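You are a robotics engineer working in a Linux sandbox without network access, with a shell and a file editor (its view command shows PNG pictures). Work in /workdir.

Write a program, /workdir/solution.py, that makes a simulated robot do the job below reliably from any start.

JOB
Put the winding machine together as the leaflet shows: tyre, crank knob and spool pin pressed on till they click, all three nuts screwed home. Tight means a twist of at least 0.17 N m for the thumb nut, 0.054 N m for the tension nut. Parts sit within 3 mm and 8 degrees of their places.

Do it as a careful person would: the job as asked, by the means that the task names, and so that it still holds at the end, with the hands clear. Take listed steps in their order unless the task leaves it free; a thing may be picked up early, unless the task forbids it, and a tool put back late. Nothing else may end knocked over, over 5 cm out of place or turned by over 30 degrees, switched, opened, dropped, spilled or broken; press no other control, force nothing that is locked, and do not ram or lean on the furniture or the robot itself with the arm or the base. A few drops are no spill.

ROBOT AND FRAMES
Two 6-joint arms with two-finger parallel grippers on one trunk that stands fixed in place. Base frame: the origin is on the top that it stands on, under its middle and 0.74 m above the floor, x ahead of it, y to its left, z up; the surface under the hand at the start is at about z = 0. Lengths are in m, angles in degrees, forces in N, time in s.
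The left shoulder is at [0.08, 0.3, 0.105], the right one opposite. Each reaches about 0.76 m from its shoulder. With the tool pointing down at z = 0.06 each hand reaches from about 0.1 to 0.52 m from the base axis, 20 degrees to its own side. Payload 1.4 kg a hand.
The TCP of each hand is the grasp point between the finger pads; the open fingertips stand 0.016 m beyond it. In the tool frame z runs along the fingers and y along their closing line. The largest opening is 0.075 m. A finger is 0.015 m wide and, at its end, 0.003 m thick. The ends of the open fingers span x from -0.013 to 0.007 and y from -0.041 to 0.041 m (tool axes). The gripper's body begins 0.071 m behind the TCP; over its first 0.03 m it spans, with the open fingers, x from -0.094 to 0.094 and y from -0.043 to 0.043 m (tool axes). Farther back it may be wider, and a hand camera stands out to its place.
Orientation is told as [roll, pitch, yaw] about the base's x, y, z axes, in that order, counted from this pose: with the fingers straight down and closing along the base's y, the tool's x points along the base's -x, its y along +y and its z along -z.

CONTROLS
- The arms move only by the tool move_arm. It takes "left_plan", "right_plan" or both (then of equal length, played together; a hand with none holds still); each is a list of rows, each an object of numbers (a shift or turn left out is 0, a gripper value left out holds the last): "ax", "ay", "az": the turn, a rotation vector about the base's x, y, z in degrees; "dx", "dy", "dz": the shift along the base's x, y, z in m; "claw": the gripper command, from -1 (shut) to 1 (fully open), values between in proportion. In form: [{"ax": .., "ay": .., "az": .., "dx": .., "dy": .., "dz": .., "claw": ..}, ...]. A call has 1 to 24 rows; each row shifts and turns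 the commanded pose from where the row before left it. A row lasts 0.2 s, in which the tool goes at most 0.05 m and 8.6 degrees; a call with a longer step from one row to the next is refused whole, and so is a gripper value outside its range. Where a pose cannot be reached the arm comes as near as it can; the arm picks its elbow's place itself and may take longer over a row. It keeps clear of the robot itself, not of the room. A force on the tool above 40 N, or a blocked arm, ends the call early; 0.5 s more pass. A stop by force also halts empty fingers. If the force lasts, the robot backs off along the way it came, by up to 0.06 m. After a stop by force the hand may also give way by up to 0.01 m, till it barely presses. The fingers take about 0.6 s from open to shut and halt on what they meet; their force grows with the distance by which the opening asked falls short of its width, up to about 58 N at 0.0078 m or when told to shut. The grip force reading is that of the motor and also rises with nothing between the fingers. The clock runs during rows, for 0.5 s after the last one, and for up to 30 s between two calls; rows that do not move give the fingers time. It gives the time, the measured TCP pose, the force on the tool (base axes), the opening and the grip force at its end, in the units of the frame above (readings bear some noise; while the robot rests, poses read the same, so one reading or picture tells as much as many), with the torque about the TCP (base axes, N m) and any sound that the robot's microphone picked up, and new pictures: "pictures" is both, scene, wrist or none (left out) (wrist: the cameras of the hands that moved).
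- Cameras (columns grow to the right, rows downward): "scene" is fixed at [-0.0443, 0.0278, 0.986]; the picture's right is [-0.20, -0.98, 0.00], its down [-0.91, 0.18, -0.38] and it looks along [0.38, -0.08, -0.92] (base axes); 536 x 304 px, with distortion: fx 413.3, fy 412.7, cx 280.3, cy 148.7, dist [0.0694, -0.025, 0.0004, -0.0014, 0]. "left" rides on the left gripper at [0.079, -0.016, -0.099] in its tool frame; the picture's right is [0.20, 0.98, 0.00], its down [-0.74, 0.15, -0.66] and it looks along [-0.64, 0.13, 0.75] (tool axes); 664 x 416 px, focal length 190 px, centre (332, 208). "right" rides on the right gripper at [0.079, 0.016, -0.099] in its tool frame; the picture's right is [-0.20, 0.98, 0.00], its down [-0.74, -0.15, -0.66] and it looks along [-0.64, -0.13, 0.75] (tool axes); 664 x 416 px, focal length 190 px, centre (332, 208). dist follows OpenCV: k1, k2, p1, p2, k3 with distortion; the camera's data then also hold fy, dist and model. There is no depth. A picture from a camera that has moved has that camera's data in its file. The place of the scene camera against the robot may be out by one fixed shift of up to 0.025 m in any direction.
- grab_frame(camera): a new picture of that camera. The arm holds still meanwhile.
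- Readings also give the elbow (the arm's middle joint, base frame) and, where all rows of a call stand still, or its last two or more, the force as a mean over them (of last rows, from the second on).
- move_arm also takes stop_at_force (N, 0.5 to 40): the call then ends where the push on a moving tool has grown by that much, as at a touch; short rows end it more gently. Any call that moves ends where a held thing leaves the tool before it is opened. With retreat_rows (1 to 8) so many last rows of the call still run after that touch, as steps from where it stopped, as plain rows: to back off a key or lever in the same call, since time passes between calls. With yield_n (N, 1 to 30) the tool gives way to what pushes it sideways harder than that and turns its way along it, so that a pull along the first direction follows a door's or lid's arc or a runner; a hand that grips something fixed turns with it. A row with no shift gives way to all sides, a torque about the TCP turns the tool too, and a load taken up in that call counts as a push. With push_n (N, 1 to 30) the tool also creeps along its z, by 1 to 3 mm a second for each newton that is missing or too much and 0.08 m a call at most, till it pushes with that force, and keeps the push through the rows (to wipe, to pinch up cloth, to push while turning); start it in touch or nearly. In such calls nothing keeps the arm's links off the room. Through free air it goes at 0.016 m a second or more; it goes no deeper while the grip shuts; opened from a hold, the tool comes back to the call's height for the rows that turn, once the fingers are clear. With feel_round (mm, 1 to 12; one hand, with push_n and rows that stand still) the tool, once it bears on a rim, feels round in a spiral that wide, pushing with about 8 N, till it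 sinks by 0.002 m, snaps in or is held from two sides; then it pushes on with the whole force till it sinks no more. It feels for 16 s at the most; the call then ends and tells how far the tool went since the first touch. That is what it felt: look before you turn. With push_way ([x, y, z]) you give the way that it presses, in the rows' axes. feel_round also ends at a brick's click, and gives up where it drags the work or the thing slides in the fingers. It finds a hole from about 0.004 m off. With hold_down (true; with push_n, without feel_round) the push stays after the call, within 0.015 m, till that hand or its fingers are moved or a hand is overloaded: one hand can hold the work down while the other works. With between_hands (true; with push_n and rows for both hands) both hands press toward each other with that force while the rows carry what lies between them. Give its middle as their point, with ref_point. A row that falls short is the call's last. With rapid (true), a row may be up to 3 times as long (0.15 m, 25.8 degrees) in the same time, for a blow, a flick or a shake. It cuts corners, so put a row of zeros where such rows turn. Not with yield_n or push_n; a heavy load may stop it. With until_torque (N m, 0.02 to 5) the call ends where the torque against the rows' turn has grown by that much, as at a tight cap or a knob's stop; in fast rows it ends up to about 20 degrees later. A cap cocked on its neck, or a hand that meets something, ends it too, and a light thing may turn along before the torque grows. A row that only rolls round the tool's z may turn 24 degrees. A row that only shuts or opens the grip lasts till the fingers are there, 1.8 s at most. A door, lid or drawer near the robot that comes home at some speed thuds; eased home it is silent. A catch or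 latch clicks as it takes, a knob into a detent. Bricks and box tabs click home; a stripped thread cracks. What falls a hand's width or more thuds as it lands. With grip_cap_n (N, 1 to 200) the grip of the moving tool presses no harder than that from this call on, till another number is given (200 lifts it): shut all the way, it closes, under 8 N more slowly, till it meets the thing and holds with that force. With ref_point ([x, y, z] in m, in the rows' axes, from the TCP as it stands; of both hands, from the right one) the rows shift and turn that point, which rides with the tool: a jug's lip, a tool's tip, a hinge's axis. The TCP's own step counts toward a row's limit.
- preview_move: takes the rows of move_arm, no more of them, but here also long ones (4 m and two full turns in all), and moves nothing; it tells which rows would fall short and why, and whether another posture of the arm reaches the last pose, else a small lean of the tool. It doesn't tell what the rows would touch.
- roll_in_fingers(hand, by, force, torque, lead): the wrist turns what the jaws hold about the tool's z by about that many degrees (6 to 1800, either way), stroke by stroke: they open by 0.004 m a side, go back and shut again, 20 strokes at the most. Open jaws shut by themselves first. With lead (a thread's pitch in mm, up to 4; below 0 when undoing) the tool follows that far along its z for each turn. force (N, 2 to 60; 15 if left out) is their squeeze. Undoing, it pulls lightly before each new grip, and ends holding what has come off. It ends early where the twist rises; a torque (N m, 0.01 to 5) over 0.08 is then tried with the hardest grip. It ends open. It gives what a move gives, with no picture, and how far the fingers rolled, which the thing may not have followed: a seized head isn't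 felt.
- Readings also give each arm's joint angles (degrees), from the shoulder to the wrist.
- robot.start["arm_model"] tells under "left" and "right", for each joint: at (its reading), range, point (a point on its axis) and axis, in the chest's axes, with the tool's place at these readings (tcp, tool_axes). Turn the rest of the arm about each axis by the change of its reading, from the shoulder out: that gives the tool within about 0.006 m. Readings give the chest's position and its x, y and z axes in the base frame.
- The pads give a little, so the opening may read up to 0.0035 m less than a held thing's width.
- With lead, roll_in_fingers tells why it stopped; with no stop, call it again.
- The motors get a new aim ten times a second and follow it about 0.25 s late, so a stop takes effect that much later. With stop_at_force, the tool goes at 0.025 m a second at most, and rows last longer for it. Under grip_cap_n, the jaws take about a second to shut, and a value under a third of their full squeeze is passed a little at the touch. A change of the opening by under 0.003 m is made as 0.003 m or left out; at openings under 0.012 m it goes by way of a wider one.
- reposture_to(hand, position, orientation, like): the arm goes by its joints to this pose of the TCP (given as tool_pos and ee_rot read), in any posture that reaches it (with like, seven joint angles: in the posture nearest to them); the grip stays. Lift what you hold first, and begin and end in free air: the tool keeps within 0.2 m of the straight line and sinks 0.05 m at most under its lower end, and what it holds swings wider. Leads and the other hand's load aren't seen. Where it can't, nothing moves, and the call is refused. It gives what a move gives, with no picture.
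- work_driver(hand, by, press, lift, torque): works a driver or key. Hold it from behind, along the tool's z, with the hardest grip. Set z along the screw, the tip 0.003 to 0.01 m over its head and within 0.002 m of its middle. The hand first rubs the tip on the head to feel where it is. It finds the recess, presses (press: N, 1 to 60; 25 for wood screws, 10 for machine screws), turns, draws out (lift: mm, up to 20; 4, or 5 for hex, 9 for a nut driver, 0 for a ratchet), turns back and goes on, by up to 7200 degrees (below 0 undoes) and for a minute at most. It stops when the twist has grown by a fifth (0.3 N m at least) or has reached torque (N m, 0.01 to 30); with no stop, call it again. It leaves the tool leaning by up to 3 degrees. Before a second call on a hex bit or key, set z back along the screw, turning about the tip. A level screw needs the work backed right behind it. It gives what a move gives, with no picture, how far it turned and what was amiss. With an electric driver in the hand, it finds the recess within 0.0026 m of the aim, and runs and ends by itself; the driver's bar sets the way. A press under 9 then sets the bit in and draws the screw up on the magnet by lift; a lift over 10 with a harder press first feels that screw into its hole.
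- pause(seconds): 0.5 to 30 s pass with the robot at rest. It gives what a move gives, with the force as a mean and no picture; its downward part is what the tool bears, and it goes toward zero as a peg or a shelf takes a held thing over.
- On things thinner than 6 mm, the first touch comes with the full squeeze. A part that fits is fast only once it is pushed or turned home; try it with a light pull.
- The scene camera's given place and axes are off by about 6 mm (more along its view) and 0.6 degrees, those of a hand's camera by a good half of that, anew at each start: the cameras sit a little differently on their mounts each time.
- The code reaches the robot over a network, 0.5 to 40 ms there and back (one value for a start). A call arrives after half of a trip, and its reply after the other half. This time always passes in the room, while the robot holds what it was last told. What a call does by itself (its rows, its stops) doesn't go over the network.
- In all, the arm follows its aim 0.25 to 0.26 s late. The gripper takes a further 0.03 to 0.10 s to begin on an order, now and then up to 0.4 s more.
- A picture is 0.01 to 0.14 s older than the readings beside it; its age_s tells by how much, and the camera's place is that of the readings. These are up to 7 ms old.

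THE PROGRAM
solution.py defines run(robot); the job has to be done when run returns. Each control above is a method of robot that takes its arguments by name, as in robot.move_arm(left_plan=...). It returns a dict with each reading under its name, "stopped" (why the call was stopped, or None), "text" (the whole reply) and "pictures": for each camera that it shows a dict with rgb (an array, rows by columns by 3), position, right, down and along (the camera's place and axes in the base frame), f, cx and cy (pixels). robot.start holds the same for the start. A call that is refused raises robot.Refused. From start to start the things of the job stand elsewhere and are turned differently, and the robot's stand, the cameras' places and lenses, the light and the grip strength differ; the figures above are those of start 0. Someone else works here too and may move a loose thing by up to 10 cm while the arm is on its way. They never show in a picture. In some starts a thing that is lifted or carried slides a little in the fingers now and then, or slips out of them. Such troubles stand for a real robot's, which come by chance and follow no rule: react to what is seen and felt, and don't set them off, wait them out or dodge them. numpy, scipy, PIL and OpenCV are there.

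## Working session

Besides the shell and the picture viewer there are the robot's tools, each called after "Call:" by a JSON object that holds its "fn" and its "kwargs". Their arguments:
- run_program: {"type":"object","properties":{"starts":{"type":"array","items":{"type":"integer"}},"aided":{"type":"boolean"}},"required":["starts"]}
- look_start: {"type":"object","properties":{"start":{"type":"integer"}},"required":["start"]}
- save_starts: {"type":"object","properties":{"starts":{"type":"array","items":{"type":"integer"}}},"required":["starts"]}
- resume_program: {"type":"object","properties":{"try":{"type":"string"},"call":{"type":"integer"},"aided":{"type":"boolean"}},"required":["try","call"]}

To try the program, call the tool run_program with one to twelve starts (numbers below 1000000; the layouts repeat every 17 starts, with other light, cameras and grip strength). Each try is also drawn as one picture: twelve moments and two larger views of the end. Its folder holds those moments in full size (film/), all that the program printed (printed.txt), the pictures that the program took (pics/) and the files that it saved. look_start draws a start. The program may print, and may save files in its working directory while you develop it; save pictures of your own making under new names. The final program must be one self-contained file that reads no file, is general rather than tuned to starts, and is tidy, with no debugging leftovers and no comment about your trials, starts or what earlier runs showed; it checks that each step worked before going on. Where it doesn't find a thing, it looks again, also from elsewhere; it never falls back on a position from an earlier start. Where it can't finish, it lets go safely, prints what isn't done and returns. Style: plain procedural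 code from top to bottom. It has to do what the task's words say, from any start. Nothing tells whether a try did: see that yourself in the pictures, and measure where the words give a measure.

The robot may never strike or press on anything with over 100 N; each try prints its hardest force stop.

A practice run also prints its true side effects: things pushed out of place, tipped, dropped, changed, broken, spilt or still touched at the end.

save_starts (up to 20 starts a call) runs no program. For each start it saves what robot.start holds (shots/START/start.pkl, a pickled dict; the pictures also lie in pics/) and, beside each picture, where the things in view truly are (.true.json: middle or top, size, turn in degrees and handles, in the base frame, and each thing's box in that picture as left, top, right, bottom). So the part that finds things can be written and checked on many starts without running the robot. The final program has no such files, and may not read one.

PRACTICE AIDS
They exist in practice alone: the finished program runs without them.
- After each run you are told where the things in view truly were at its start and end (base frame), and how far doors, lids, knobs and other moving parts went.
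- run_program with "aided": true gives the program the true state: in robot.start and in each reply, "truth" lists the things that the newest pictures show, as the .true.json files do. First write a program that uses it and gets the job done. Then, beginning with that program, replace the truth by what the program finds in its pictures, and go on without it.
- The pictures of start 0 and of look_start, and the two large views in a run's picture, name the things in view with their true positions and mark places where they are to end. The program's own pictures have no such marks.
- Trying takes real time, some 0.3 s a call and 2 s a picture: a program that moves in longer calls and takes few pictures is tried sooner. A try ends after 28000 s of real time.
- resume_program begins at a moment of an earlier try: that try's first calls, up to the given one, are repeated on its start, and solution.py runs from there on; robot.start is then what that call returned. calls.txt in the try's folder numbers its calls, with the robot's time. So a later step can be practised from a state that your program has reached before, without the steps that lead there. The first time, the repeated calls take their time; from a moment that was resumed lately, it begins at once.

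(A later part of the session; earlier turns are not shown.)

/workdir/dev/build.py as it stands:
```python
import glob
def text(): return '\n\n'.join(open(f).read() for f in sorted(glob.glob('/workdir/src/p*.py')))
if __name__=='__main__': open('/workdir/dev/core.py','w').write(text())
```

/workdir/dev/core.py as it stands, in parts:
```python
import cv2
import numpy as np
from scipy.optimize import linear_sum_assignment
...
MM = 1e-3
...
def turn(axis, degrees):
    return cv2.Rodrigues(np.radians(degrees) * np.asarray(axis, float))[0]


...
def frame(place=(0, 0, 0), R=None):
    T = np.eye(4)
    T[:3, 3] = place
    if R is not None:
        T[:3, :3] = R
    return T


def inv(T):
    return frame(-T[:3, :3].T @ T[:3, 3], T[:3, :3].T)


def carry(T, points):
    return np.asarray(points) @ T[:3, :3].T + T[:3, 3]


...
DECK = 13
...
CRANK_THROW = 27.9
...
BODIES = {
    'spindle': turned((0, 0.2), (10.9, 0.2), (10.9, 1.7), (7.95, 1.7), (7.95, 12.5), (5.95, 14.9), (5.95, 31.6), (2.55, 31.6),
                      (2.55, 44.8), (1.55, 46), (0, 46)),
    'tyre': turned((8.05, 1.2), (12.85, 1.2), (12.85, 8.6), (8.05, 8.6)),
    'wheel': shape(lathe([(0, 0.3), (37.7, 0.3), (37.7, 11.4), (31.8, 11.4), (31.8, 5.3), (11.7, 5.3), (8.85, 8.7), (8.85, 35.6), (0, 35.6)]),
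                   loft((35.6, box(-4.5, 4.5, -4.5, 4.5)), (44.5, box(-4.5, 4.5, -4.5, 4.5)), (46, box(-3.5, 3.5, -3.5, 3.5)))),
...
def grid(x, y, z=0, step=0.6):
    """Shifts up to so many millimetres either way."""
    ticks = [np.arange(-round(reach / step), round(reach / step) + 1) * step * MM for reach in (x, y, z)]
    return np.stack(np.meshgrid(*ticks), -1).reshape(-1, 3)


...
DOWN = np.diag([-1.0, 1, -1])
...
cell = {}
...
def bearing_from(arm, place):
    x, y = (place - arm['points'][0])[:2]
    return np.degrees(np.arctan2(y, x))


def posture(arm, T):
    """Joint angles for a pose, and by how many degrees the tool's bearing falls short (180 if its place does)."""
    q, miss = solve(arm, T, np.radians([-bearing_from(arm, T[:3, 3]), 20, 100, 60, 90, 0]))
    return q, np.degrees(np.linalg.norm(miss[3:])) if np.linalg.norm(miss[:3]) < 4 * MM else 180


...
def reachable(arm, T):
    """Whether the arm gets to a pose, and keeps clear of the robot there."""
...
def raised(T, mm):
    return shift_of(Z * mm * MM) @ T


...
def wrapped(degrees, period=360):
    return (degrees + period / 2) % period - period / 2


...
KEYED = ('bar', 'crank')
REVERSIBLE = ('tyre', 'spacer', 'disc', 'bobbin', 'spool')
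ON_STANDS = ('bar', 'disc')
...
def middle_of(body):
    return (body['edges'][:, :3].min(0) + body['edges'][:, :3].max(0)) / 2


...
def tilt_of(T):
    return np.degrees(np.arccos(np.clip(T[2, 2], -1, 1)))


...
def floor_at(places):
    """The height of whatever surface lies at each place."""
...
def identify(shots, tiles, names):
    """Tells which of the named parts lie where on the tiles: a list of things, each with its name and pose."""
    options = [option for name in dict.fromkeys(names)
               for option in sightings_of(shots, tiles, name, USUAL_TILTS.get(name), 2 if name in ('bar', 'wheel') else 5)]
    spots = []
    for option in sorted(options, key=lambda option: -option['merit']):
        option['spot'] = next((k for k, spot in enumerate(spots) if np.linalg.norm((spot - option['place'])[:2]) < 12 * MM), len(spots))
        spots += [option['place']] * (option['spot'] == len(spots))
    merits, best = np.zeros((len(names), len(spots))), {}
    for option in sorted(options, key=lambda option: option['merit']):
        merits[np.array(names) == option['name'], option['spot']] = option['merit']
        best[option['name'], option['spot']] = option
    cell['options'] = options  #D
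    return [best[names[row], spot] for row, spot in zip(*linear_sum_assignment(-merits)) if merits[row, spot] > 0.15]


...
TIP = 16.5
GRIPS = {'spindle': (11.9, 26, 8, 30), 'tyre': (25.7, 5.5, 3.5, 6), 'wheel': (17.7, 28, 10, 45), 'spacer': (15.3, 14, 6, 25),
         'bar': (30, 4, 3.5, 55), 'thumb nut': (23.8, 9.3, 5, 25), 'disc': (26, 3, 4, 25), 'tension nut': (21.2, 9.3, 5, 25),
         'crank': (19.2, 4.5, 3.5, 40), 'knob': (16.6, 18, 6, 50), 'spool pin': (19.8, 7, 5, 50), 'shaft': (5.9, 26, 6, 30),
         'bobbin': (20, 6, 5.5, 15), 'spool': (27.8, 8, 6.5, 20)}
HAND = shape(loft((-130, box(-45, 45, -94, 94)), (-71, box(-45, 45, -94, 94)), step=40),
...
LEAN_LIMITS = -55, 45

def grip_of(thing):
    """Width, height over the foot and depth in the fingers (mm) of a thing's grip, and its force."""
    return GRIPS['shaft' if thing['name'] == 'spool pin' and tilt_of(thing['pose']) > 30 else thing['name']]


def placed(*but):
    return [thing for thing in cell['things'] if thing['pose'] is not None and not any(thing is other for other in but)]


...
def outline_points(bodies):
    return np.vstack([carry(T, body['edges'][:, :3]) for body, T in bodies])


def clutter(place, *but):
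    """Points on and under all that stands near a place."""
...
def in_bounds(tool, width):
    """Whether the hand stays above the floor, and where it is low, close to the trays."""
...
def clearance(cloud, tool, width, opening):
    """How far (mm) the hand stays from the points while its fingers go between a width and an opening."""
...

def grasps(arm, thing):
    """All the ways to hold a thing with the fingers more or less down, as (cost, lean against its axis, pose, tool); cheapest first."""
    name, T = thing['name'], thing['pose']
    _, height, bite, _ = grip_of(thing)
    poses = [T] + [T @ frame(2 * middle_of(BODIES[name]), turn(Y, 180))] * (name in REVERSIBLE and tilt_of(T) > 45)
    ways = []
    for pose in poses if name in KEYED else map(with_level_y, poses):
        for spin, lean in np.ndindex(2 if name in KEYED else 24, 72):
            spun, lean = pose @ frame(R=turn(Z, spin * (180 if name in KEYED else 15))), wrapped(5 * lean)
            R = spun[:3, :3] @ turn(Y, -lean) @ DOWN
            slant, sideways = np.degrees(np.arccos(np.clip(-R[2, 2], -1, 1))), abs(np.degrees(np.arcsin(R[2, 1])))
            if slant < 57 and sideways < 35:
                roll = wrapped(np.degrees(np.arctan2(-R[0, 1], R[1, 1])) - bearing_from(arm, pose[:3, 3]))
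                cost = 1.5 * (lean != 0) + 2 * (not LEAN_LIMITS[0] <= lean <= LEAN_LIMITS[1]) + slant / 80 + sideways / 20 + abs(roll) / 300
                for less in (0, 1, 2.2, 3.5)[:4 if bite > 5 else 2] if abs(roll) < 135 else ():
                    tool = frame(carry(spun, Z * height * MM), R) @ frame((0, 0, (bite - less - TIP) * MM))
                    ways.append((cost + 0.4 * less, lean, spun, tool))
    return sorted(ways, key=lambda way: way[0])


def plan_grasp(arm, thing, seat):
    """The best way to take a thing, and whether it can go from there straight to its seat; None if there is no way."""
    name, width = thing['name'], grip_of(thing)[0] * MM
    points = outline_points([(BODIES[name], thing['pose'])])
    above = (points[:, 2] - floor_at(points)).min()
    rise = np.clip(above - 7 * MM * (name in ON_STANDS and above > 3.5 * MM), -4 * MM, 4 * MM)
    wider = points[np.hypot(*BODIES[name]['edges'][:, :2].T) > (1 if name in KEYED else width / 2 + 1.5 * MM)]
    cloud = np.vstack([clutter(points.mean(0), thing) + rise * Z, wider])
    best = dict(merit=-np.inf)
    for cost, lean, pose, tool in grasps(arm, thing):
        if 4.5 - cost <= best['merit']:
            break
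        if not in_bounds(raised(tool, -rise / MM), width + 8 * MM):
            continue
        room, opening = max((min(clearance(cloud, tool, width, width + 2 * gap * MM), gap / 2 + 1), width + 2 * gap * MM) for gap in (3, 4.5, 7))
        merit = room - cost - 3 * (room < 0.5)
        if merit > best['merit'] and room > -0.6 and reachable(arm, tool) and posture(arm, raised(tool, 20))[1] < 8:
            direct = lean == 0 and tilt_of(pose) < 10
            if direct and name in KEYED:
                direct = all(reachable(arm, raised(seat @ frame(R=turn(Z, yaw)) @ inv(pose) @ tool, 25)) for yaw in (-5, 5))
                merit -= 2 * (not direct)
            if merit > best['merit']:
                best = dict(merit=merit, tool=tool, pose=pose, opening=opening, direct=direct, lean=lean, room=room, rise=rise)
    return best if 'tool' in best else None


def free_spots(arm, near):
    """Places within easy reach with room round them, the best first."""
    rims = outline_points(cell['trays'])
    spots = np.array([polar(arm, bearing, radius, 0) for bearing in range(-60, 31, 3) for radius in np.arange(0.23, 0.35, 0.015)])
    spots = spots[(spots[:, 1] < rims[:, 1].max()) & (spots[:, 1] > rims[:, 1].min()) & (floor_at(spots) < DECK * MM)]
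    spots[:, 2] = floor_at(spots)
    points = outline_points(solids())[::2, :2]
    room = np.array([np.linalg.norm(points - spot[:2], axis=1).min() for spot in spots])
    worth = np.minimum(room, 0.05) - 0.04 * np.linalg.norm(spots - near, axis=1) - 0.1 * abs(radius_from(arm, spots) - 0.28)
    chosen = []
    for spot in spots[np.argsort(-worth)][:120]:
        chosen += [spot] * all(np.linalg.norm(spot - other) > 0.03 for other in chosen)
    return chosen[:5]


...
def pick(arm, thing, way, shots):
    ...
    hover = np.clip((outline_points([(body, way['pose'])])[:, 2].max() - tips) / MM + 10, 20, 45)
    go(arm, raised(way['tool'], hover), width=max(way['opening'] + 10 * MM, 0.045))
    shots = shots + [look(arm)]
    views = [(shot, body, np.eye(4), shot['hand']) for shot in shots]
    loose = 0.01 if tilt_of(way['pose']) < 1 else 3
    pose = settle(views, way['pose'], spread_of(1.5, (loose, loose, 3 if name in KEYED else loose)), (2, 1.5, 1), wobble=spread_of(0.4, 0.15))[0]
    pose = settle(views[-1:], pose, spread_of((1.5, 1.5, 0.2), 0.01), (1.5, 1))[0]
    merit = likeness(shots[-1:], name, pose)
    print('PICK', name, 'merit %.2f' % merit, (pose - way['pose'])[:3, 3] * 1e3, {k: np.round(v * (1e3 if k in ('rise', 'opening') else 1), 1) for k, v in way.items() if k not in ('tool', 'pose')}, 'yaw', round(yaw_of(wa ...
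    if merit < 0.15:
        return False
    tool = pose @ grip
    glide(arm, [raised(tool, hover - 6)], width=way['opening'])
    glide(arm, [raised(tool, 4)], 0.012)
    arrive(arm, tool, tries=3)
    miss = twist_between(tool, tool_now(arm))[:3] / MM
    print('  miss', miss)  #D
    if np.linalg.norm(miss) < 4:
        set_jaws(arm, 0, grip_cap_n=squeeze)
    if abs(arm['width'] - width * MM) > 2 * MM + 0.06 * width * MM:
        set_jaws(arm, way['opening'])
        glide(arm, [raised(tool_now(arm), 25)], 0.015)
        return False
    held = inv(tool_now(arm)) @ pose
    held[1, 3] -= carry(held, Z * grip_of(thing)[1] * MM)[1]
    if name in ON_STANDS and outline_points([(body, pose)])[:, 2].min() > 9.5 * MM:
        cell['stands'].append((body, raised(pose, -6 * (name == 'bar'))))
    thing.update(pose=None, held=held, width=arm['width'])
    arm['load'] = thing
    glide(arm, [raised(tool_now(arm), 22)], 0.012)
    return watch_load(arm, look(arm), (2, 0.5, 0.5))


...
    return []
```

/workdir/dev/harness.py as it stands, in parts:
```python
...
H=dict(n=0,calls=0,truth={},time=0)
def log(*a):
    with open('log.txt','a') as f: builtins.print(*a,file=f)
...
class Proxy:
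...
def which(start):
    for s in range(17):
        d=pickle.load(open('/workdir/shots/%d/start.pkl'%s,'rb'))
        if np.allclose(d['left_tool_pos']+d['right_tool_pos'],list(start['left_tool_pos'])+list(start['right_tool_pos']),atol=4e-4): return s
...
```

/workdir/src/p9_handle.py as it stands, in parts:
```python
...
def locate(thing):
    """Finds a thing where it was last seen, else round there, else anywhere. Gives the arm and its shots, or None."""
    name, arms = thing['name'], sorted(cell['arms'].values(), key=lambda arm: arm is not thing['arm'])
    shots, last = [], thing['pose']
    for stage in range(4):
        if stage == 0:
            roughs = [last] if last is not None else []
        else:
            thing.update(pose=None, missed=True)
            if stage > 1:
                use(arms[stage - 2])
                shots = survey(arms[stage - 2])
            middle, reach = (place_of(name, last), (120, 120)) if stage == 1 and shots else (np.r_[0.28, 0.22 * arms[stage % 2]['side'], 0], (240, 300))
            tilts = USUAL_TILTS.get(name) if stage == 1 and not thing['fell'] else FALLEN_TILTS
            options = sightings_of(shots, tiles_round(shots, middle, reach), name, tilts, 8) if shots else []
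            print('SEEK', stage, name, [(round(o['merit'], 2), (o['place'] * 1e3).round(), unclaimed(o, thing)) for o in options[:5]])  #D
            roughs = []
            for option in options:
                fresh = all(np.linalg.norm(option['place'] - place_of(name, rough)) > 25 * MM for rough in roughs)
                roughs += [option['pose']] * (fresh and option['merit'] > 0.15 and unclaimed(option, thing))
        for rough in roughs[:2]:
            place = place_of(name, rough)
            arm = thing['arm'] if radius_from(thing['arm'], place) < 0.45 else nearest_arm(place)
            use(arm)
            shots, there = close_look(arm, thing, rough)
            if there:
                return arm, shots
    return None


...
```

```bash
STEPS = [('spindle', POSTS['spindle'], 14, 29.2, 12), ('tyre', POSTS['spindle'], 16, 60, 27), ('wheel', POSTS['wheel'], 14, 29.2, 12),
         ('spacer', POSTS['first'], 13, 53, 36), ('spacer', POSTS['second'], 13, 53, 36), ('bar', BAR_MIDDLE, 33, 60, 24),
         ('thumb nut', POSTS['first'], 41, 53, 0), ('thumb nut', POSTS['second'], 41, 53, 0),
         ('disc', POSTS['tension'], 21, 44.6, 20), ('disc', POSTS['tension'], 27, 44.6, 14), ('tension nut', POSTS['tension'], 33, 44.6, 0),
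         ('crank', POSTS['wheel'], 50, 60, 7), ('knob', KNOB_POST, 59, 69, 4), ('spool pin', POSTS['stub'], 13, 21.2, 4),
         ('bobbin', POSTS['spindle'], 46, 60, 11), ('spool', POSTS['stub'], 25, 70, 40)]
TWISTS = {'thumb nut': 0.26, 'tension nut': 0.09}


def reach_to_spare(T):
    """By how much (m) the arms outreach the worst of the seats, with the base at T."""
    spare = []
    for name, post, _, entry, _ in STEPS:
        place = carry(T, np.r_[post, 0] * MM)
        height = entry + 5 + GRIPS[name][1] - GRIPS[name][2] + TIP
        arm = cell['arms']['left' if name in PARTS['left'] else 'right']
        spare += [np.interp(height, (30, 80, 100, 120), (0.46, 0.43, 0.4, 0.37)) - radius_from(arm, place), np.linalg.norm(place) - 0.14]
    return min(spare)


def plan_base():
    """The nearest pose to which the base can slide freely and where the arms reach all its posts."""
    base = cell['places'][-1]
    points = outline_points(solids()[1:])[::2]
    moves = [np.r_[shift, 0, 0, np.radians(yaw)] for shift in grid(160, 130, 0, 10) if shift[0] <= 0 for yaw in range(-45, 46, 15)]
    worth = [8 * min(reach_to_spare(nudged(base, move)), 0.02) - np.linalg.norm(move * [0.5, 1, 0, 0, 0, 0.08]) for move in moves]
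    for k in np.argsort(worth)[::-1]:
        gaps = [(abs(carry(inv(nudged(base, share * moves[k])), points)[:, :2]) - np.array(DECK_OUTLINE[2]) * MM).max(1).min()
                for share in np.linspace(0, 1, 7)]
        if min(gaps) >= min(gaps[0] - MM, 12 * MM):
            print('BASE PLAN', moves[k] * [1e3, 1e3, 1e3, 57, 57, 57], 'spare', reach_to_spare(base), reach_to_spare(nudged(base, moves[k])), min(gaps))  #D
            return nudged(base, moves[k])
    return base


def slide_base(goal):
    """Takes the base by its two short pins and slides it to a pose."""
    base = cell['places'][-1]
    grips = [pointing(np.r_[np.mean([POSTS['spindle'], POSTS['wheel']], 0), DECK + 3 + TIP] * MM, yaw) for yaw in (90, -90)]
    ways = [(arm, grip) for arm in cell['arms'].values() for grip in grips if reachable(arm, base @ grip) and reachable(arm, goal @ grip)]
    if not ways:
        return
    arm, grip = min(ways, key=lambda way: radius_from(way[0], base[:3, 3]) + 0.03 * abs(posture(way[0], goal @ way[1])[0][5]))
    use(arm)
    go(arm, raised(base @ grip, 25), width=0.072)
    seen = base_in(look(arm))
    glide(arm, [raised(seen @ grip, 4)], 0.012)
    arrive(arm, seen @ grip)
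    set_jaws(arm, 0, grip_cap_n=200)
    held = inv(tool_now(arm)) @ seen
    if abs(arm['width'] - 57 * MM) < 3 * MM:
        for share in (0.34, 0.5, 1, 1):
            here = tool_now(arm) @ held
            left = twist_between(here, goal) * [1, 1, 0, 0, 0, 1]
            if np.linalg.norm(left[:3]) > 4 * MM:
                glide(arm, [nudged(frame(here[:3, 3] * [1, 1, 0], turn(Z, yaw_of(here))), share * left) @ inv(held)], 0.008)
        send(arm, still(12), yield_n=2)
        move_base(tool_now(arm) @ held)
    set_jaws(arm, 0.075)
    glide(arm, [raised(tool_now(arm), 45)], 0.02)
    move_base(base_in(look(arm)))
    print('SLID', twist_between(goal, cell['places'][-1]) * [1e3, 1e3, 1e3, 57, 57, 57], reach_to_spare(cell['places'][-1]))  #D
    calibrate()


def clicked(reply):
    return 'click' in reply['text'].lower()


def press_home(arm, seat):
    """Presses the load down, harder and harder, till it clicks or sits on its seat."""
    for force in (14, 22, 30):
        reply = push(arm, force, still(10))
        print('  PRESS', force, height_over(arm, seat), clicked(reply), check(arm['load']['name'], True))  #D
        if clicked(reply):
            break
    glide(arm, [raised(tool_now(arm), 2)])
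    return clicked(reply)


def press_tyre(arm, seat):
    """Lets the tyre go on the spindle's shoulder, and presses it down with both fingertips."""
    yaw = yaw_of(tool_now(arm) @ frame(R=DOWN))
    top = height_over(arm, seat) + 10
    let_go(arm, 8, 0)
    above = pointing(seat[:3, 3] + (top + 4 + TIP) * MM * Z, yaw)
    glide(arm, [raised(above, 2)])
    set_jaws(arm, 17.5 * MM)
    arrive(arm, above)
    for force in (14, 22, 30):
        reply = push(arm, force, still(12))
        print('  PRESS', force, (tool_now(arm)[2, 3] - seat[2, 3]) / MM - TIP, clicked(reply), check('tyre', True))  #D
        if clicked(reply):
            break
    glide(arm, [raised(tool_now(arm), 8)], 0.008)
    set_jaws(arm, 0.035)
    return clicked(reply)


def screw_home(arm, seat):
    """Turns a nut down its thread till it is tight."""
    thing = arm['load']
    for _ in range(4):
        reply = take_readings(cell['robot'].roll_in_fingers(hand=arm['hand'], by=1500, force=20, torque=TWISTS[thing['name']], lead=1.5))
        print('  SCREW', height_over(arm, seat), reply['text'][:400], check(thing['name'], True))  #D
        if 'twist' in reply['text']:
            break
    let_go(arm, 6, 0)
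    return True


def square_yaw(thing):
    """How the wheel's square stands on the base, in degrees."""
    wheel = next(other for other in placed() if other['name'] == 'wheel')
    use(thing['arm'])
    shots = two_views(thing['arm'], wheel['pose'][:3, 3])
    square = shape(loft((35.6, box(-4.5, 4.5, -4.5, 4.5)), (44.5, box(-4.5, 4.5, -4.5, 4.5)), (46, box(-3.5, 3.5, -3.5, 3.5)), step=0.8))
    yaws, merits = np.arange(-45, 45, 3), 0
    for shot in shots:
        axis = base_in(shot) @ inv(cell['places'][-1]) @ frame(wheel['pose'][:3, 3], cell['places'][-1][:3, :3])
        merits += np.array([search([(shot, square, np.eye(4), shot['hand'])], [axis @ frame(R=turn(Z, yaw))], grid(1.2, 1.2, 0.4, 0.4))[1] for yaw in yaws])
    print('SQUARE', yaws[merits.argmax()], (merits * 100).round(), check('wheel', True))  #D
    return yaws[merits.argmax()]


def install(thing, post, height, entry, depth):
    """Fetches a thing and fits it to the base; True once it is seen to sit there."""
    name = thing['name']
    on_base = frame(np.r_[post, height] * MM)
    if name == 'knob':
        crank = next(other for other in placed() if other['name'] == 'crank')
        on_base[:2, 3] = carry(inv(cell['places'][-1]) @ crank['pose'], X * CRANK_THROW * MM)[:2]
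    for _ in range(4):
        onto = on_base @ frame(R=turn(Z, square_yaw(thing) if name == 'crank' else 0))
        arm = fetch(thing, cell['places'][-1] @ onto)
        if arm is None:
            return False
        seat = lower_on(arm, onto, entry, depth)
        if seat is None:
            if arm['load']:
                set_down(arm)
            continue
        if name == 'crank':
            glide(arm, [nudged(tool_now(arm), np.r_[0, 0, 0, 0, 0, -np.radians(yaw_of(onto))], seat[:3, 3])])
        if name == 'tyre':
            fast = press_tyre(arm, seat)
        elif name in TWISTS:
            fast = screw_home(arm, seat)
        else:
            fast = press_home(arm, seat) if name in ('knob', 'spool pin') else True
            let_go(arm, 8, 0)
        glide(arm, [raised(tool_now(arm), 22)], 0.012)
        above = height_seen(arm, thing, on_base)
        if above is not None:
            thing['fitted'] = True
            return fast and above < 2.5
    return False


def new_thing(name, arm, pose):
    return dict(name=name, arm=arm, pose=pose, fitted=False, missed=False, fell=False)


def take_stock(arm):
    """Finds the tray and the parts on an arm's side."""
    use(arm)
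    shots, names = survey(arm), list(PARTS[arm['hand']])
    tray = find_tray(shots, arm['side'])
    cell['trays'] += [tray] if tray else []
    middle = np.r_[0.3, tray[1][1, 3] if tray else 0.25 * arm['side'], 0]
    for option in identify(shots, tiles_round(shots, middle, (240, 180)), names):
        cell['things'].append(new_thing(option['name'], arm, option['pose']))
        names.remove(option['name'])
        print('STOCK', option['name'], round(option['merit'], 2), option['place'] * 1e3, round(tilt_of(option['pose'])), check(option['name']))  #D
    cell['things'] += [new_thing(name, arm, None) for name in names]


def get_ready(robot):
    """Learns the arms, finds the base and the parts, and slides the base to where both arms reach it."""
    cell.update(robot=robot, places=[], trays=[], stands=[], things=[], arms={hand: new_arm(robot.start, hand) for hand in PARTS})
    take_readings(robot.start)
    arms = list(cell['arms'].values())
    for arm in arms:
        measure_mount(arm, shot_from(arm, robot.start['pictures'][arm['hand']]))
    for arm in arms:
        found = find_base(arm)
        travel(arm, parking(arm))
        if found:
            break
    if not found:
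        return False
    for arm in arms:
        use(arm)
        learn_arm(arm, CALIBRATION_STATIONS)
    for arm in arms[::-1]:
        take_stock(arm)
    return True


def settle_base():
    for _ in range(2):
        goal = plan_base()
        if reach_to_spare(goal) > reach_to_spare(cell['places'][-1]) + 8 * MM:
            slide_base(goal)
            for arm in cell['arms'].values():
                use(arm)
                learn_arm(arm, CALIBRATION_STATIONS[:6])
        if reach_to_spare(cell['places'][-1]) > 5 * MM:
            break


def assemble(steps):
    for done, (name, *seat) in enumerate(steps):
        loose = [thing for thing in cell['things'] if thing['name'] == name and not thing['fitted']]
        if not install(min(loose, key=lambda thing: thing['pose'] is None), *seat):
            return [step[0] for step in steps[done:]]
    return []
EOF
sed -i "s/width=start\[hand + '_width'\], covariance/load=None, width=start[hand + '_width'], covariance/" src/p4_arm.py
python - <<'EOF'
s=open('/workdir/src/p6_base.py').read()
s=s[:s.index('\n\ndef park(')]+'' 
open('/workdir/src/p6_base.py','w').write(s)
EOF
cat >> dev/harness.py <<'EOF'
def watchdog(seconds):
    import signal,threading
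    def die():
        log('WATCHDOG'); 
        for f in sys._current_frames().values(): log(''.join(traceback.format_stack(f)[-6:]))
        os._exit(3)
    t=threading.Timer(seconds,die); t.daemon=True; t.start()
TN={'spindle':'winder spindle','tyre':'rubber tyre','wheel':'drive wheel','bar':'bearing bar','disc':'tension disc','crank':'crank arm','knob':'crank knob','bobbin':'steel bobbin','spool':'winder spool'}
def check(name,onbase=False):
    c=H.get('core'); L=(H.get('last') or {}).get(TN.get(name,name),[]); b=H['truth'].get('winding machine base')
    if not L or not b or c is None or not c.cell['places']: return 'true?'
    Tb=c.frame(np.r_[b[0]['centre'][:2],0],c.turn(c.Z,b[0]['yaw']))
    if onbase: return 'true '+' '.join('%s y%d t%d z%s'%((c.carry(c.inv(Tb),np.array(t['centre']))*1e3)[:2].round(),(t['yaw']-b[0]['yaw']+180)%360-180,t['tilt'],[round(z*1e3) for z in t['foot_top_z']]) for t in L)
    if 'M' not in H: H['M']=c.cell['places'][-1]@c.inv(Tb)
    return 'true '+' '.join('%s t%d'%((c.carry(H['M'],np.array(t['centre']))*1e3).round(),t['tilt']) for t in L)
def attach(core,seconds):
    watchdog(seconds); hook(core); core.check=check; H['core']=core
def prestock(core,robot,s):
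    "calibration and survey results saved earlier"
    preload2(core,robot,s); c=core; res=pickle.load(open('/workdir/tmp/scan%d.pkl'%s,'rb')); c.cell.update(trays=[res[h][0] for h in res],stands=[],things=[])
    for h,(tr,th) in res.items():
        A=c.cell['arms'][h]; A['load']=None; names=list(c.PARTS[h])
        for t in th: c.cell['things'].append(c.new_thing(t['name'],A,t['pose'])); names.remove(t['name'])
        c.cell['things']+=[c.new_thing(n,A,None) for n in names]
def save(core,name='cell'):
    pickle.dump({k:v for k,v in core.cell.items() if k not in('robot','reply','options')},open(name+'.pkl','wb'))
EOF
python - <<'EOF'
s=open('/workdir/dev/harness.py').read()
s=s.replace("            H['calls']+=1\n            r=f(**kw); note_truth(r)\n","            r=f(**kw)\n            if name=='preview_move': return r\n            H['calls']+=1; note_truth(r)\n")
s=s.replace("    H['last']=T\n","    if T: H['last']=T\n")
open('/workdir/dev/harness.py','w').write(s)
EOF
python dev/build.py
cat > tmp/u1.py <<'EOF'
import sys; sys.path.insert(0,'/workdir/dev')
from harness import *
import core; from core import *
core.check=check
class Fake:
    def preview_move(s,**k): return {}
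for s in map(int,sys.argv[1:]):
    f=Fake(); f.start=pickle.load(open('/workdir/shots/%d/start.pkl'%s,'rb')); H['truth']={}; prestock(core,f,s); t0=time.time(); g=plan_base(); print(s,'%.1fs'%(time.time()-t0),end=' '); move_base(g)
    for name,post,h,e,d in STEPS:
      for t in cell['things']:
        if t['name']==name and t['pose'] is not None and 'd' not in t:
            t['d']=1; t0=time.time(); A=t['arm']; w=plan_grasp(A,t,cell['places'][-1]@frame(np.r_[post,h]*MM))
            if w is None: print(name,'NONE t%.0f r%.2f'%(tilt_of(t['pose']),radius_from(A,t['pose'][:3,3])),end=' | '); break
            if not w['direct'] or w['room']<3:
                print(name,'t%.0f l%d room%.1f'%(tilt_of(t['pose']),w['lean'],w['room']),end=' ')
                if not w['direct']:
                    t['held']=inv(w['tool'])@w['pose']; t['pose']=None; A['width']=0.016; r=plan_rest(A,t); print('->',None if r is None else round(tilt_of(r[0])),end=' ')
                print('%.1fs'%(time.time()-t0),end=' | ')
            t['pose']=None; break
    print(flush=True)
EOF
(timeout 100 python tmp/u1.py 0 1 2 3 4 5 6 7 8 > tmp/o1 2>&1 &  timeout 100 python tmp/u1.py 9 10 11 12 13 14 15 16 > tmp/o2 2>&1; wait); cat tmp/o1 tmp/o2; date
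```

```text
BASE PLAN [-40.   0.   0.   0.   0.   0.] spare -0.003431631943191571 0.019526339871140386 0.029802804291672008
0 0.7s Traceback (most recent call last):
  File "/workdir/tmp/u1.py", line 12, in <module>
    t['d']=1; t0=time.time(); A=t['arm']; w=plan_grasp(A,t,cell['places'][-1]@frame(np.r_[post,h]*MM))
                                            ~~~~~~~~~~^^^^^^^^^^^^^^^^^^^^^^^^^^^^^^^^^^^^^^^^^^^^^^^^
  File "/workdir/dev/core.py", line 1137, in plan_grasp
    for cost, lean, pose, tool in grasps(arm, thing):
                                  ~~~~~~^^^^^^^^^^^^
  File "/workdir/dev/core.py", line 1112, in grasps
    poses = [T] + [T @ frame(2 * middle_of(BODIES[name]), turn(Y, 180))] * (name in REVERSIBLE and tilt_of(T) > 45)
                  ~~~~~~~~~~~~~~~~~~~~~~~~~~~~~~~~~~~~~~~~~~~~~~~~~~~~~~~^~~~~~~~~~~~~~~~~~~~~~~~~~~~~~~~~~~~~~~~~~
TypeError: can't multiply sequence by non-int of type 'numpy.bool'
BASE PLAN [-30.   0.   0.   0.   0.   0.] spare -0.000819160699535193 0.020207096743513342 0.01743747388868075
9 0.7s Traceback (most recent call last):
  File "/workdir/tmp/u1.py", line 12, in <module>
    t['d']=1; t0=time.time(); A=t['arm']; w=plan_grasp(A,t,cell['places'][-1]@frame(np.r_[post,h]*MM))
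                                            ~~~~~~~~~~^^^^^^^^^^^^^^^^^^^^^^^^^^^^^^^^^^^^^^^^^^^^^^^^
  File "/workdir/dev/core.py", line 1137, in plan_grasp
    for cost, lean, pose, tool in grasps(arm, thing):
                                  ~~~~~~^^^^^^^^^^^^
  File "/workdir/dev/core.py", line 1112, in grasps
    poses = [T] + [T @ frame(2 * middle_of(BODIES[name]), turn(Y, 180))] * (name in REVERSIBLE and tilt_of(T) > 45)
                  ~~~~~~~~~~~~~~~~~~~~~~~~~~~~~~~~~~~~~~~~~~~~~~~~~~~~~~~^~~~~~~~~~~~~~~~~~~~~~~~~~~~~~~~~~~~~~~~~~
TypeError: can't multiply sequence by non-int of type 'numpy.bool'
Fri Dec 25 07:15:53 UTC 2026
```

```bash
cd /workdir && sed -i 's/(name in REVERSIBLE and tilt_of(T) > 45)/int(name in REVERSIBLE and tilt_of(T) > 45)/' src/p8_plan.py && sed -i "s/roughs += \[option\['pose'\]\] \* (fresh/roughs += [option['pose']] * int(fresh/" src/p9_handle.py && python dev/build.py && (timeout 100 python tmp/u1.py 0 1 2 3 4 5 6 7 8 > tmp/o1 2>&1 &  timeout 100 python tmp/u1.py 9 10 11 12 13 14 15 16 > tmp/o2 2>&1; wait); cat tmp/o1 tmp/o2 | cut -c1-600
```

```text
BASE PLAN [-40.   0.   0.   0.   0.   0.] spare -0.003431631943191571 0.019526339871140386 0.029802804291672008
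0 0.7s spacer t93 l-55 room4.5 -> 90 0.2s | bar t1 l-5 room4.5 -> 0 0.1s | thumb nut t30 l0 room4.5 -> 0 0.1s | crank t0 l5 room4.5 -> 0 0.1s | knob t81 l45 room4.5 -> 0 0.1s | spool pin t98 l100 room4.5 -> 99 0.1s | 
BASE PLAN [-70. -10.   0.   0.   0.   0.] spare -0.03521761418414193 0.021474176462270234 0.03192218380575097
1 0.8s bar t0 l5 room4.5 -> 0 0.1s | thumb nut t35 l0 room3.2 -> 0 0.1s | crank t0 l5 room4.5 -> 0 0.1s | knob t86 l45 room4.5 -> 0 0.1s | spool pin t106 l110 room4.2 -> 99 0.1s | 
BASE PLAN [-160.   -30.     0.     0.     0.    44.8] spare -0.14527529406551687 -0.017729778531837326 0.01240165862373302
2 1.1s spacer t86 l-55 room4.5 -> 0 0.2s | bar t0 l5 room3.2 -> 0 0.2s | thumb nut t21 l0 room4.5 -> 0 0.1s | thumb nut t26 l0 room4.5 -> 0 0.1s | tension nut t33 l0 room4.5 -> 0 0.1s | crank t0 l5 room4.5 -> 0 0.1s | knob t93 l-55 room4.5 -> 0 0.1s | spool pin t99 l-55 room4.5 -> 0 0.1s | 
BASE PLAN [-100.   -20.     0.     0.     0.   -14.9] spare -0.08076091575432787 0.023688897549991983 -0.038669672531487606
3 0.8s bar t0 l0 room2.5 0.0s | thumb nut t25 l-30 room1.5 -> 0 0.3s | thumb nut t0 l35 room4.5 -> 0 0.3s | knob t90 l45 room4.5 -> 0 0.1s | spool pin t99 l100 room4.5 -> 99 0.1s | 
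BASE PLAN [-160.  -70.    0.    0.    0.    0.] spare -0.15385603051702634 -0.001978388508140805 0.012047516239405726
4 0.9s spacer t0 l40 room4.5 -> 0 1.0s | bar t0 l5 room3.2 -> 0 0.2s | thumb nut t24 l0 room4.2 -> 0 0.1s | tension nut t0 l40 room4.1 -> 0 0.4s | crank NONE t0 r0.19 | knob t86 l85 room4.5 -> 90 0.1s | spool pin t99 l-55 room4.5 -> 0 0.1s | spool t0 l10 room-0.6 -> 0 0.8s | 
BASE PLAN [-50.   10.    0.    0.    0.   14.9] spare -0.028366434099757032 0.01983747757247445 0.04276944086472671
5 0.8s bar NONE t9 r0.37 | knob t91 l90 room4.5 -> 90 0.1s | spool pin t99 l100 room4.5 -> 99 0.1s | 
BASE PLAN [-140.     0.     0.     0.     0.   -14.9] spare -0.09356669554245012 0.02351520530371537 0.031812589624879414
6 0.8s bar t10 l0 room2.9 0.0s | tension nut t34 l0 room3.2 -> 0 0.1s | knob t87 l45 room4.5 -> 0 0.1s | spool pin t99 l100 room4.5 -> 99 0.1s | 
BASE PLAN [-40.   20.    0.    0.    0.  -14.9] spare -0.016555715654089698 0.020230355901652286 0.028901482847919602
7 0.8s bar t0 l5 room4.5 -> 0 0.1s | thumb nut t0 l45 room3.1 -> 0 0.4s | thumb nut t23 l0 room3.2 -> 0 0.2s | crank t0 l5 room3.2 -> 0 0.1s | knob t89 l90 room4.5 -> 90 0.1s | spool pin t99 l100 room2.5 -> 99 0.2s | 
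BASE PLAN [-90.  -10.    0.    0.    0.   14.9] spare -0.03473645275820564 0.01913230493028012 0.014486353768654633
8 0.7s bar t0 l5 room4.5 -> 0 0.1s | thumb nut t23 l0 room4.5 -> 0 0.1s | tension nut t39 l0 room4.5 -> 0 0.1s | crank t0 l5 room4.5 -> 0 0.1s | knob t93 l-55 room4.5 -> 0 0.1s | spool pin t102 l-55 room4.5 -> 0 0.1s | 
BASE PLAN [-30.   0.   0.   0.   0.   0.] spare -0.000819160699535193 0.020207096743513342 0.01743747388868075
9 0.7s bar t0 l5 room4.1 -> 0 0.2s | tension nut t0 l0 room1.7 0.5s | crank NONE t0 r0.20 | knob t87 l85 room4.5 -> 90 0.1s | spool pin t100 l-55 room4.5 -> 0 0.1s | spool t0 l0 room2.5 0.2s | 
BASE PLAN [-70.  -50.    0.    0.    0.  -29.8] spare -0.10155495818799787 0.0218078204761174 0.018058551474070955
10 0.8s spacer t33 l0 room3.5 -> 0 0.2s | bar t0 l0 room2.5 0.0s | thumb nut t25 l0 room1.0 -> 0 0.4s | thumb nut t26 l0 room4.5 -> 0 0.1s | knob t90 l-45 room3.2 -> 0 0.1s | spool pin t94 l120 room1.9 -> 99 0.3s | 
BASE PLAN [-110.    0.    0.    0.    0.    0.] spare -0.05134556055160133 0.024486445049016592 0.026562215236365774
11 0.8s spacer t86 l-55 room4.5 -> 0 0.2s | thumb nut t31 l0 room4.5 -> 0 0.1s | crank t0 l-20 room-0.5 -> 0 0.1s | knob t94 l-55 room4.5 -> 0 0.1s | spool pin t89 l-55 room4.5 -> 0 0.1s | 
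BASE PLAN [-150.   -10.     0.     0.     0.    44.8] spare -0.0904191528535162 -0.0003466466933030876 0.01737313762509994
12 1.0s spacer t0 l0 room2.8 0.2s | bar t0 l5 room4.5 -> None 0.2s | thumb nut t29 l0 room4.5 -> 0 0.1s | tension nut t38 l-15 room2.3 -> 0 0.2s | crank t0 l5 room4.5 -> 0 0.1s | knob t84 l45 room4.5 -> 0 0.1s | spool pin t92 l-55 room4.5 -> 0 0.1s | 
BASE PLAN [-80.  40.   0.   0.   0.   0.] spare -0.058189834324513134 0.020641201761835093 0.025475994029292584
13 0.8s bar NONE t9 r0.37 | crank t0 l5 room4.5 -> 0 0.1s | knob t93 l45 room-0.6 -> 0 0.3s | spool pin t101 l100 room4.5 -> 99 0.1s | spool t0 l-50 room1.6 -> 0 0.6s | 
BASE PLAN [-40.   50.    0.    0.    0.   29.8] spare -0.08467295153956339 -0.007317135280458742 0.018668747382633133
14 1.0s knob t87 l-55 room4.5 -> 0 0.1s | spool pin t92 l-55 room4.5 -> 0 0.1s | 
BASE PLAN [-150.    50.     0.     0.     0.    14.9] spare -0.12503469977045278 0.011958589703674583 0.021300575767815286
15 0.8s spacer t52 l-50 room4.5 -> 0 0.2s | bar t0 l0 room-0.2 0.0s | thumb nut t28 l0 room4.5 -> 0 0.1s | tension nut t36 l-25 room2.5 -> 0 0.2s | crank t0 l0 room0.5 0.0s | knob t83 l-55 room4.5 -> 0 0.1s | spool pin t97 l-55 room4.5 -> 0 0.1s | 
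BASE PLAN [-80.   20.    0.    0.    0.   14.9] spare -0.05013834630631819 0.022054367528915014 0.04670624206838636
16 0.8s spacer t38 l-40 room4.1 -> 0 0.3s | spacer t0 l45 room4.3 -> 0 1.0s | tension nut t0 l0 room2.4 0.3s | knob t88 l-55 room4.5 -> 0 0.1s | spool pin t99 l100 room4.5 -> 99 0.1s | 
```

```bash
cd /workdir && python - <<'EOF'
s=open('src/p8_plan.py').read()
s=s.replace("'crank': (19.2, 4.5, 3.5, 40), 'knob': (16.6, 18, 6, 50), 'spool pin': (19.8, 7, 5, 50), 'shaft': (5.9, 26, 6, 30),\n         'bobbin': (20, 6, 5.5, 15), 'spool': (27.8, 8, 6.5, 20)}",
"'crank': (19.2, 4.5, 3.5, 40), 'knob': (16.6, 18, 6, 50), 'spool pin': (19.8, 7, 5, 50), 'bobbin': (20, 6, 5.5, 15),\n         'spool': (27.8, 8, 6.5, 20), 'shaft': (5.9, 26, 6, 30), 'crank pin': (6, 14.5, 4.5, 40)}")
s=s.replace("GRIPS = {","# Each grip's width, its height over the part's foot and its depth in the fingers (mm), and its force.\nGRIPS = {")
a=s.index('def grip_of('); b=s.index('def placed(')
s=s[:a]+s[b:]
a=s.index('def grasps('); b=s.index('def free_spots(')
s=s[:a]+'''def grasps(arm, thing):
    """All the ways to hold a thing with the fingers more or less down, the cheapest first."""
    name, T = thing['name'], thing['pose']
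    poses = [T] + [T @ frame(2 * middle_of(BODIES[name]), turn(Y, 180))] * int(name in REVERSIBLE and tilt_of(T) > 45)
    grips = ['shaft'] if name == 'spool pin' and tilt_of(T) > 30 else [name] + ['crank pin'] * (name == 'crank')
    ahead, ways = bearing_from(arm, T[:3, 3]), []
    for grip, pose in product(grips, poses if name in KEYED else map(with_level_y, poses)):
        _, height, bite, _ = GRIPS[grip]
        point = np.array([CRANK_THROW * (grip == 'crank pin'), 0, height]) * MM
        for spin, lean in product(range(0, 360, 180 if grip in KEYED else 15), range(-180, 180, 5)):
            spun = pose @ frame(R=turn(Z, spin))
            R = spun[:3, :3] @ turn(Y, -lean) @ DOWN
            slant, sideways = np.degrees(np.arccos(np.clip(-R[2, 2], -1, 1))), abs(np.degrees(np.arcsin(np.clip(R[2, 1], -1, 1))))
            roll = wrapped(np.degrees(np.arctan2(-R[0, 1], R[1, 1])) - ahead)
            if slant < 57 and sideways < 35 and abs(roll) < 135:
                direct = lean == 0 and grip == name and tilt_of(pose) < 10
                cost = 1.5 * (not direct) + 2 * (not LEAN_LIMITS[0] <= lean <= LEAN_LIMITS[1]) + slant / 80 + sideways / 20 + abs(roll) / 300
                ways += [dict(cost=cost + 0.4 * less, grip=grip, point=point, direct=direct, pose=pose if name in KEYED else spun, lean=lean,
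                              tool=frame(carry(pose, point), R) @ frame((0, 0, (bite - less - TIP) * MM)))
                         for less in (0, 1, 2.2, 3.5) if bite - less > 2.2]
    return sorted(ways, key=lambda way: way['cost'])


def plan_grasp(arm, thing, seat):
    """The best way to take a thing, and whether it can go from there straight to its seat; None if there is no way."""
    name = thing['name']
    points = outline_points([(BODIES[name], thing['pose'])])
    above = (points[:, 2] - floor_at(points)).min()
    rise = np.clip(above - 7 * MM * (name in ON_STANDS and above > 3.5 * MM), -4 * MM, 4 * MM)
    around, best, most = clutter(points.mean(0), thing) + rise * Z, None, -np.inf
    for way in grasps(arm, thing):
        tool, width = way['tool'], GRIPS[way['grip']][0] * MM
        if 4.5 - way['cost'] <= most:
            break
        if not in_bounds(raised(tool, -rise / MM), width + 8 * MM):
            continue
        cloud = np.vstack([around, points[abs(carry(inv(tool), points)[:, 1]) > width / 2 + 1.5 * MM]])
        room, opening = max((min(clearance(cloud, tool, width, width + 2 * gap * MM), gap / 2 + 1), width + 2 * gap * MM) for gap in (3, 4.5, 7))
        merit = room - way['cost'] - 3 * (room < 0.5)
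        if merit > most and room > -0.6 and reachable(arm, tool) and posture(arm, raised(tool, 20))[1] < 8:
            if way['direct'] and name in KEYED:
                way['direct'] = all(reachable(arm, raised(T @ inv(way['pose']) @ tool, 25)) for T in (seat, frame(seat[:3, 3], cell['places'][-1][:3, :3])))
                merit -= 1.45 * (not way['direct'])
            if merit > most:
                best, most = dict(way, opening=opening), merit
                best.update(room=room, rise=rise)  #D
    return best


'''+s[b:]
open('src/p8_plan.py','w').write(s)
s=open('src/p1_geo.py').read()
s=s.replace('import cv2\n','from itertools import product\n\nimport cv2\n',1)
open('src/p1_geo.py','w').write(s)
s=open('src/p9_handle.py').read()
s=s.replace("thing['name'], grip_of(thing)\n","thing['name'], GRIPS[way['grip']]\n")
s=s.replace("carry(held, Z * grip_of(thing)[1] * MM)[1]","carry(held, way['point'])[1]")
s=s.replace("for k, v in way.items() if k not in ('tool', 'pose')}","for k, v in way.items() if k not in ('tool', 'pose', 'grip', 'point')}")
s=s.replace("{k: np.round(v * (1e3 if k in ('rise', 'opening') else 1), 1) for","{k: round(float(v) * (1e3 if k in ('rise', 'opening') else 1), 1) for")
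open('src/p9_handle.py','w').write(s)
s=open('src/pa_job.py').read()
s=s.replace("grid(160, 130, 0, 10) if shift[0] <= 0 for yaw in range(-45, 46, 15)]","grid(200, 120, 0, 10) if shift[0] <= 0 for yaw in range(-90, 91, 15)]")
s=s.replace("move * [0.5, 1, 0, 0, 0, 0.08]","move * [0.5, 1, 0, 0, 0, 0.06]")
open('src/pa_job.py','w').write(s)
s=open('src/p7_find.py').read()
s=s.replace("2 if name in ('bar', 'wheel') else 5)]","2 if name in ('bar', 'wheel') else 5)\n               if floor_at(option['place'][None])[0] < DECK * MM]")
open('src/p7_find.py','w').write(s)
EOF
python dev/build.py && (timeout 100 python tmp/u1.py 0 1 2 3 4 5 6 7 8 > tmp/o1 2>&1 &  timeout 100 python tmp/u1.py 9 10 11 12 13 14 15 16 > tmp/o2 2>&1; wait); cat tmp/o1 tmp/o2 | sed 's/ [0-9.]*s |/ |/g' | grep -v "^$" | sed -E 's/(knob|spool pin|thumb nut|tension nut) t[0-9]+ l[-0-9]+ room[34][.0-9]+ -> [0-9]+ \| //g' | cut -c1-300
cat > solution.py <<'EOF'
import sys; sys.path.insert(0,'/workdir/dev')
from harness import *
import core; attach(core,560)
from core import *
JOBS={5:[0,1,14],0:[8,9,10],16:[13,15],7:[3,4,5,6,7],9:[2,11,12],11:[0,1,2,11]}
def run(robot):
    s=which(robot.start); prestock(core,Proxy(robot),s)
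    try:
        if s==11: settle_base()
        elif reach_to_spare(cell['places'][-1])<0 and s in(7,5):
            slide_base(plan_base())
        for k in JOBS[s]:
            log('=====',STEPS[k][0],H['time'],time.process_time()); log('LEFT',assemble([STEPS[k]]))
            if H['time']>330: break
    except Exception: log(traceback.format_exc())
    save(core)
EOF
```

```text
BASE PLAN [-40.   0.   0.   0.   0.   0.] spare -0.003431631943191571 0.019526339871140386 0.029802804291672008
0 1.6s spacer t93 l-55 room4.5 -> 90 | 
BASE PLAN [-70. -10.   0.   0.   0.   0.] spare -0.03521761418414193 0.021474176462270234 0.03192218380575097
1 1.5s crank t0 l0 room4.5 -> 0 | 
BASE PLAN [-160.   -10.     0.     0.     0.    89.5] spare -0.14527529406551687 0.012142276370684046 0.012312924536127645
2 1.7s spacer t86 l-55 room4.5 -> 0 | crank t0 l0 room4.5 -> 0 | 
BASE PLAN [-80.  -20.    0.    0.    0.  -29.8] spare -0.08076091575432787 0.02014129584257479 -0.038669672531487606
3 1.5s bar t0 l0 room2.5 | thumb nut t25 l-30 room1.5 -> 0 | crank t0 l0 room4.5 -> 0 | 
BASE PLAN [-160.  -70.    0.    0.    0.    0.] spare -0.15385603051702634 -0.001978388508140805 0.012047516239405726
4 1.8s spacer t0 l40 room4.5 -> 0 | crank t0 l0 room3.8 -> 0 | spool t0 l10 room-0.6 -> 0 | 
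BASE PLAN [-50.   10.    0.    0.    0.   14.9] spare -0.028366434099757032 0.01983747757247445 0.04276944086472671
5 1.5s bar NONE t9 r0.37 | 
BASE PLAN [-140.     0.     0.     0.     0.   -14.9] spare -0.09356669554245012 0.02351520530371537 0.031812589624879414
6 1.5s bar t10 l0 room2.9 | 
BASE PLAN [-40.   20.    0.    0.    0.  -14.9] spare -0.016555715654089698 0.020230355901652286 0.028901482847919602
7 1.5s spool pin t99 l100 room2.5 -> 99 | 
BASE PLAN [-90.  -10.    0.    0.    0.   14.9] spare -0.03473645275820564 0.01913230493028012 0.014486353768654633
8 1.5s 
BASE PLAN [-30.   0.   0.   0.   0.   0.] spare -0.000819160699535193 0.020207096743513342 0.01743747388868075
9 1.6s tension nut t0 l0 room1.7 | crank t0 l0 room3.8 -> 0 | spool t0 l0 room2.5 | 
BASE PLAN [-70.  -50.    0.    0.    0.  -29.8] spare -0.10155495818799787 0.0218078204761174 0.018058551474070955
10 1.5s spacer t33 l-35 room4.5 -> 0 | bar t0 l0 room2.5 | thumb nut t25 l20 room2.2 -> 0 | spool pin t94 l120 room2.1 -> 99 | 
BASE PLAN [-110.    0.    0.    0.    0.    0.] spare -0.05134556055160133 0.024486445049016592 0.026562215236365774
11 1.5s spacer t86 l-55 room4.5 -> 0 | crank t0 l0 room3.8 -> 0 | 
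BASE PLAN [-130.     0.     0.     0.     0.    59.7] spare -0.0904191528535162 0.006915797751119668 0.012125652064938777
12 1.8s spacer t0 l0 room2.8 | tension nut t38 l-15 room2.3 -> 0 | 
BASE PLAN [-80.  40.   0.   0.   0.   0.] spare -0.058189834324513134 0.020641201761835093 0.025475994029292584
13 1.5s bar NONE t9 r0.37 | knob t93 l45 room-0.6 -> 0 | spool t0 l-50 room1.6 -> 0 | 
BASE PLAN [-40.   50.    0.    0.    0.   29.8] spare -0.08467295153956339 -0.007317135280458742 0.018668747382633133
14 1.9s 
BASE PLAN [-160.     0.     0.     0.     0.    74.6] spare -0.12503469977045278 0.021660079474173255 0.014485041177189073
15 1.5s spacer t52 l-50 room4.5 -> 0 | bar t0 l0 room-0.2 | tension nut t36 l-25 room2.5 -> 0 | crank t0 l0 room3.8 -> 0 | 
BASE PLAN [-80.   20.    0.    0.    0.   14.9] spare -0.05013834630631819 0.022054367528915014 0.04670624206838636
16 1.5s spacer t38 l-40 room4.1 -> 0 | spacer t0 l45 room4.3 -> 0 | tension nut t0 l0 room2.4 | 
```

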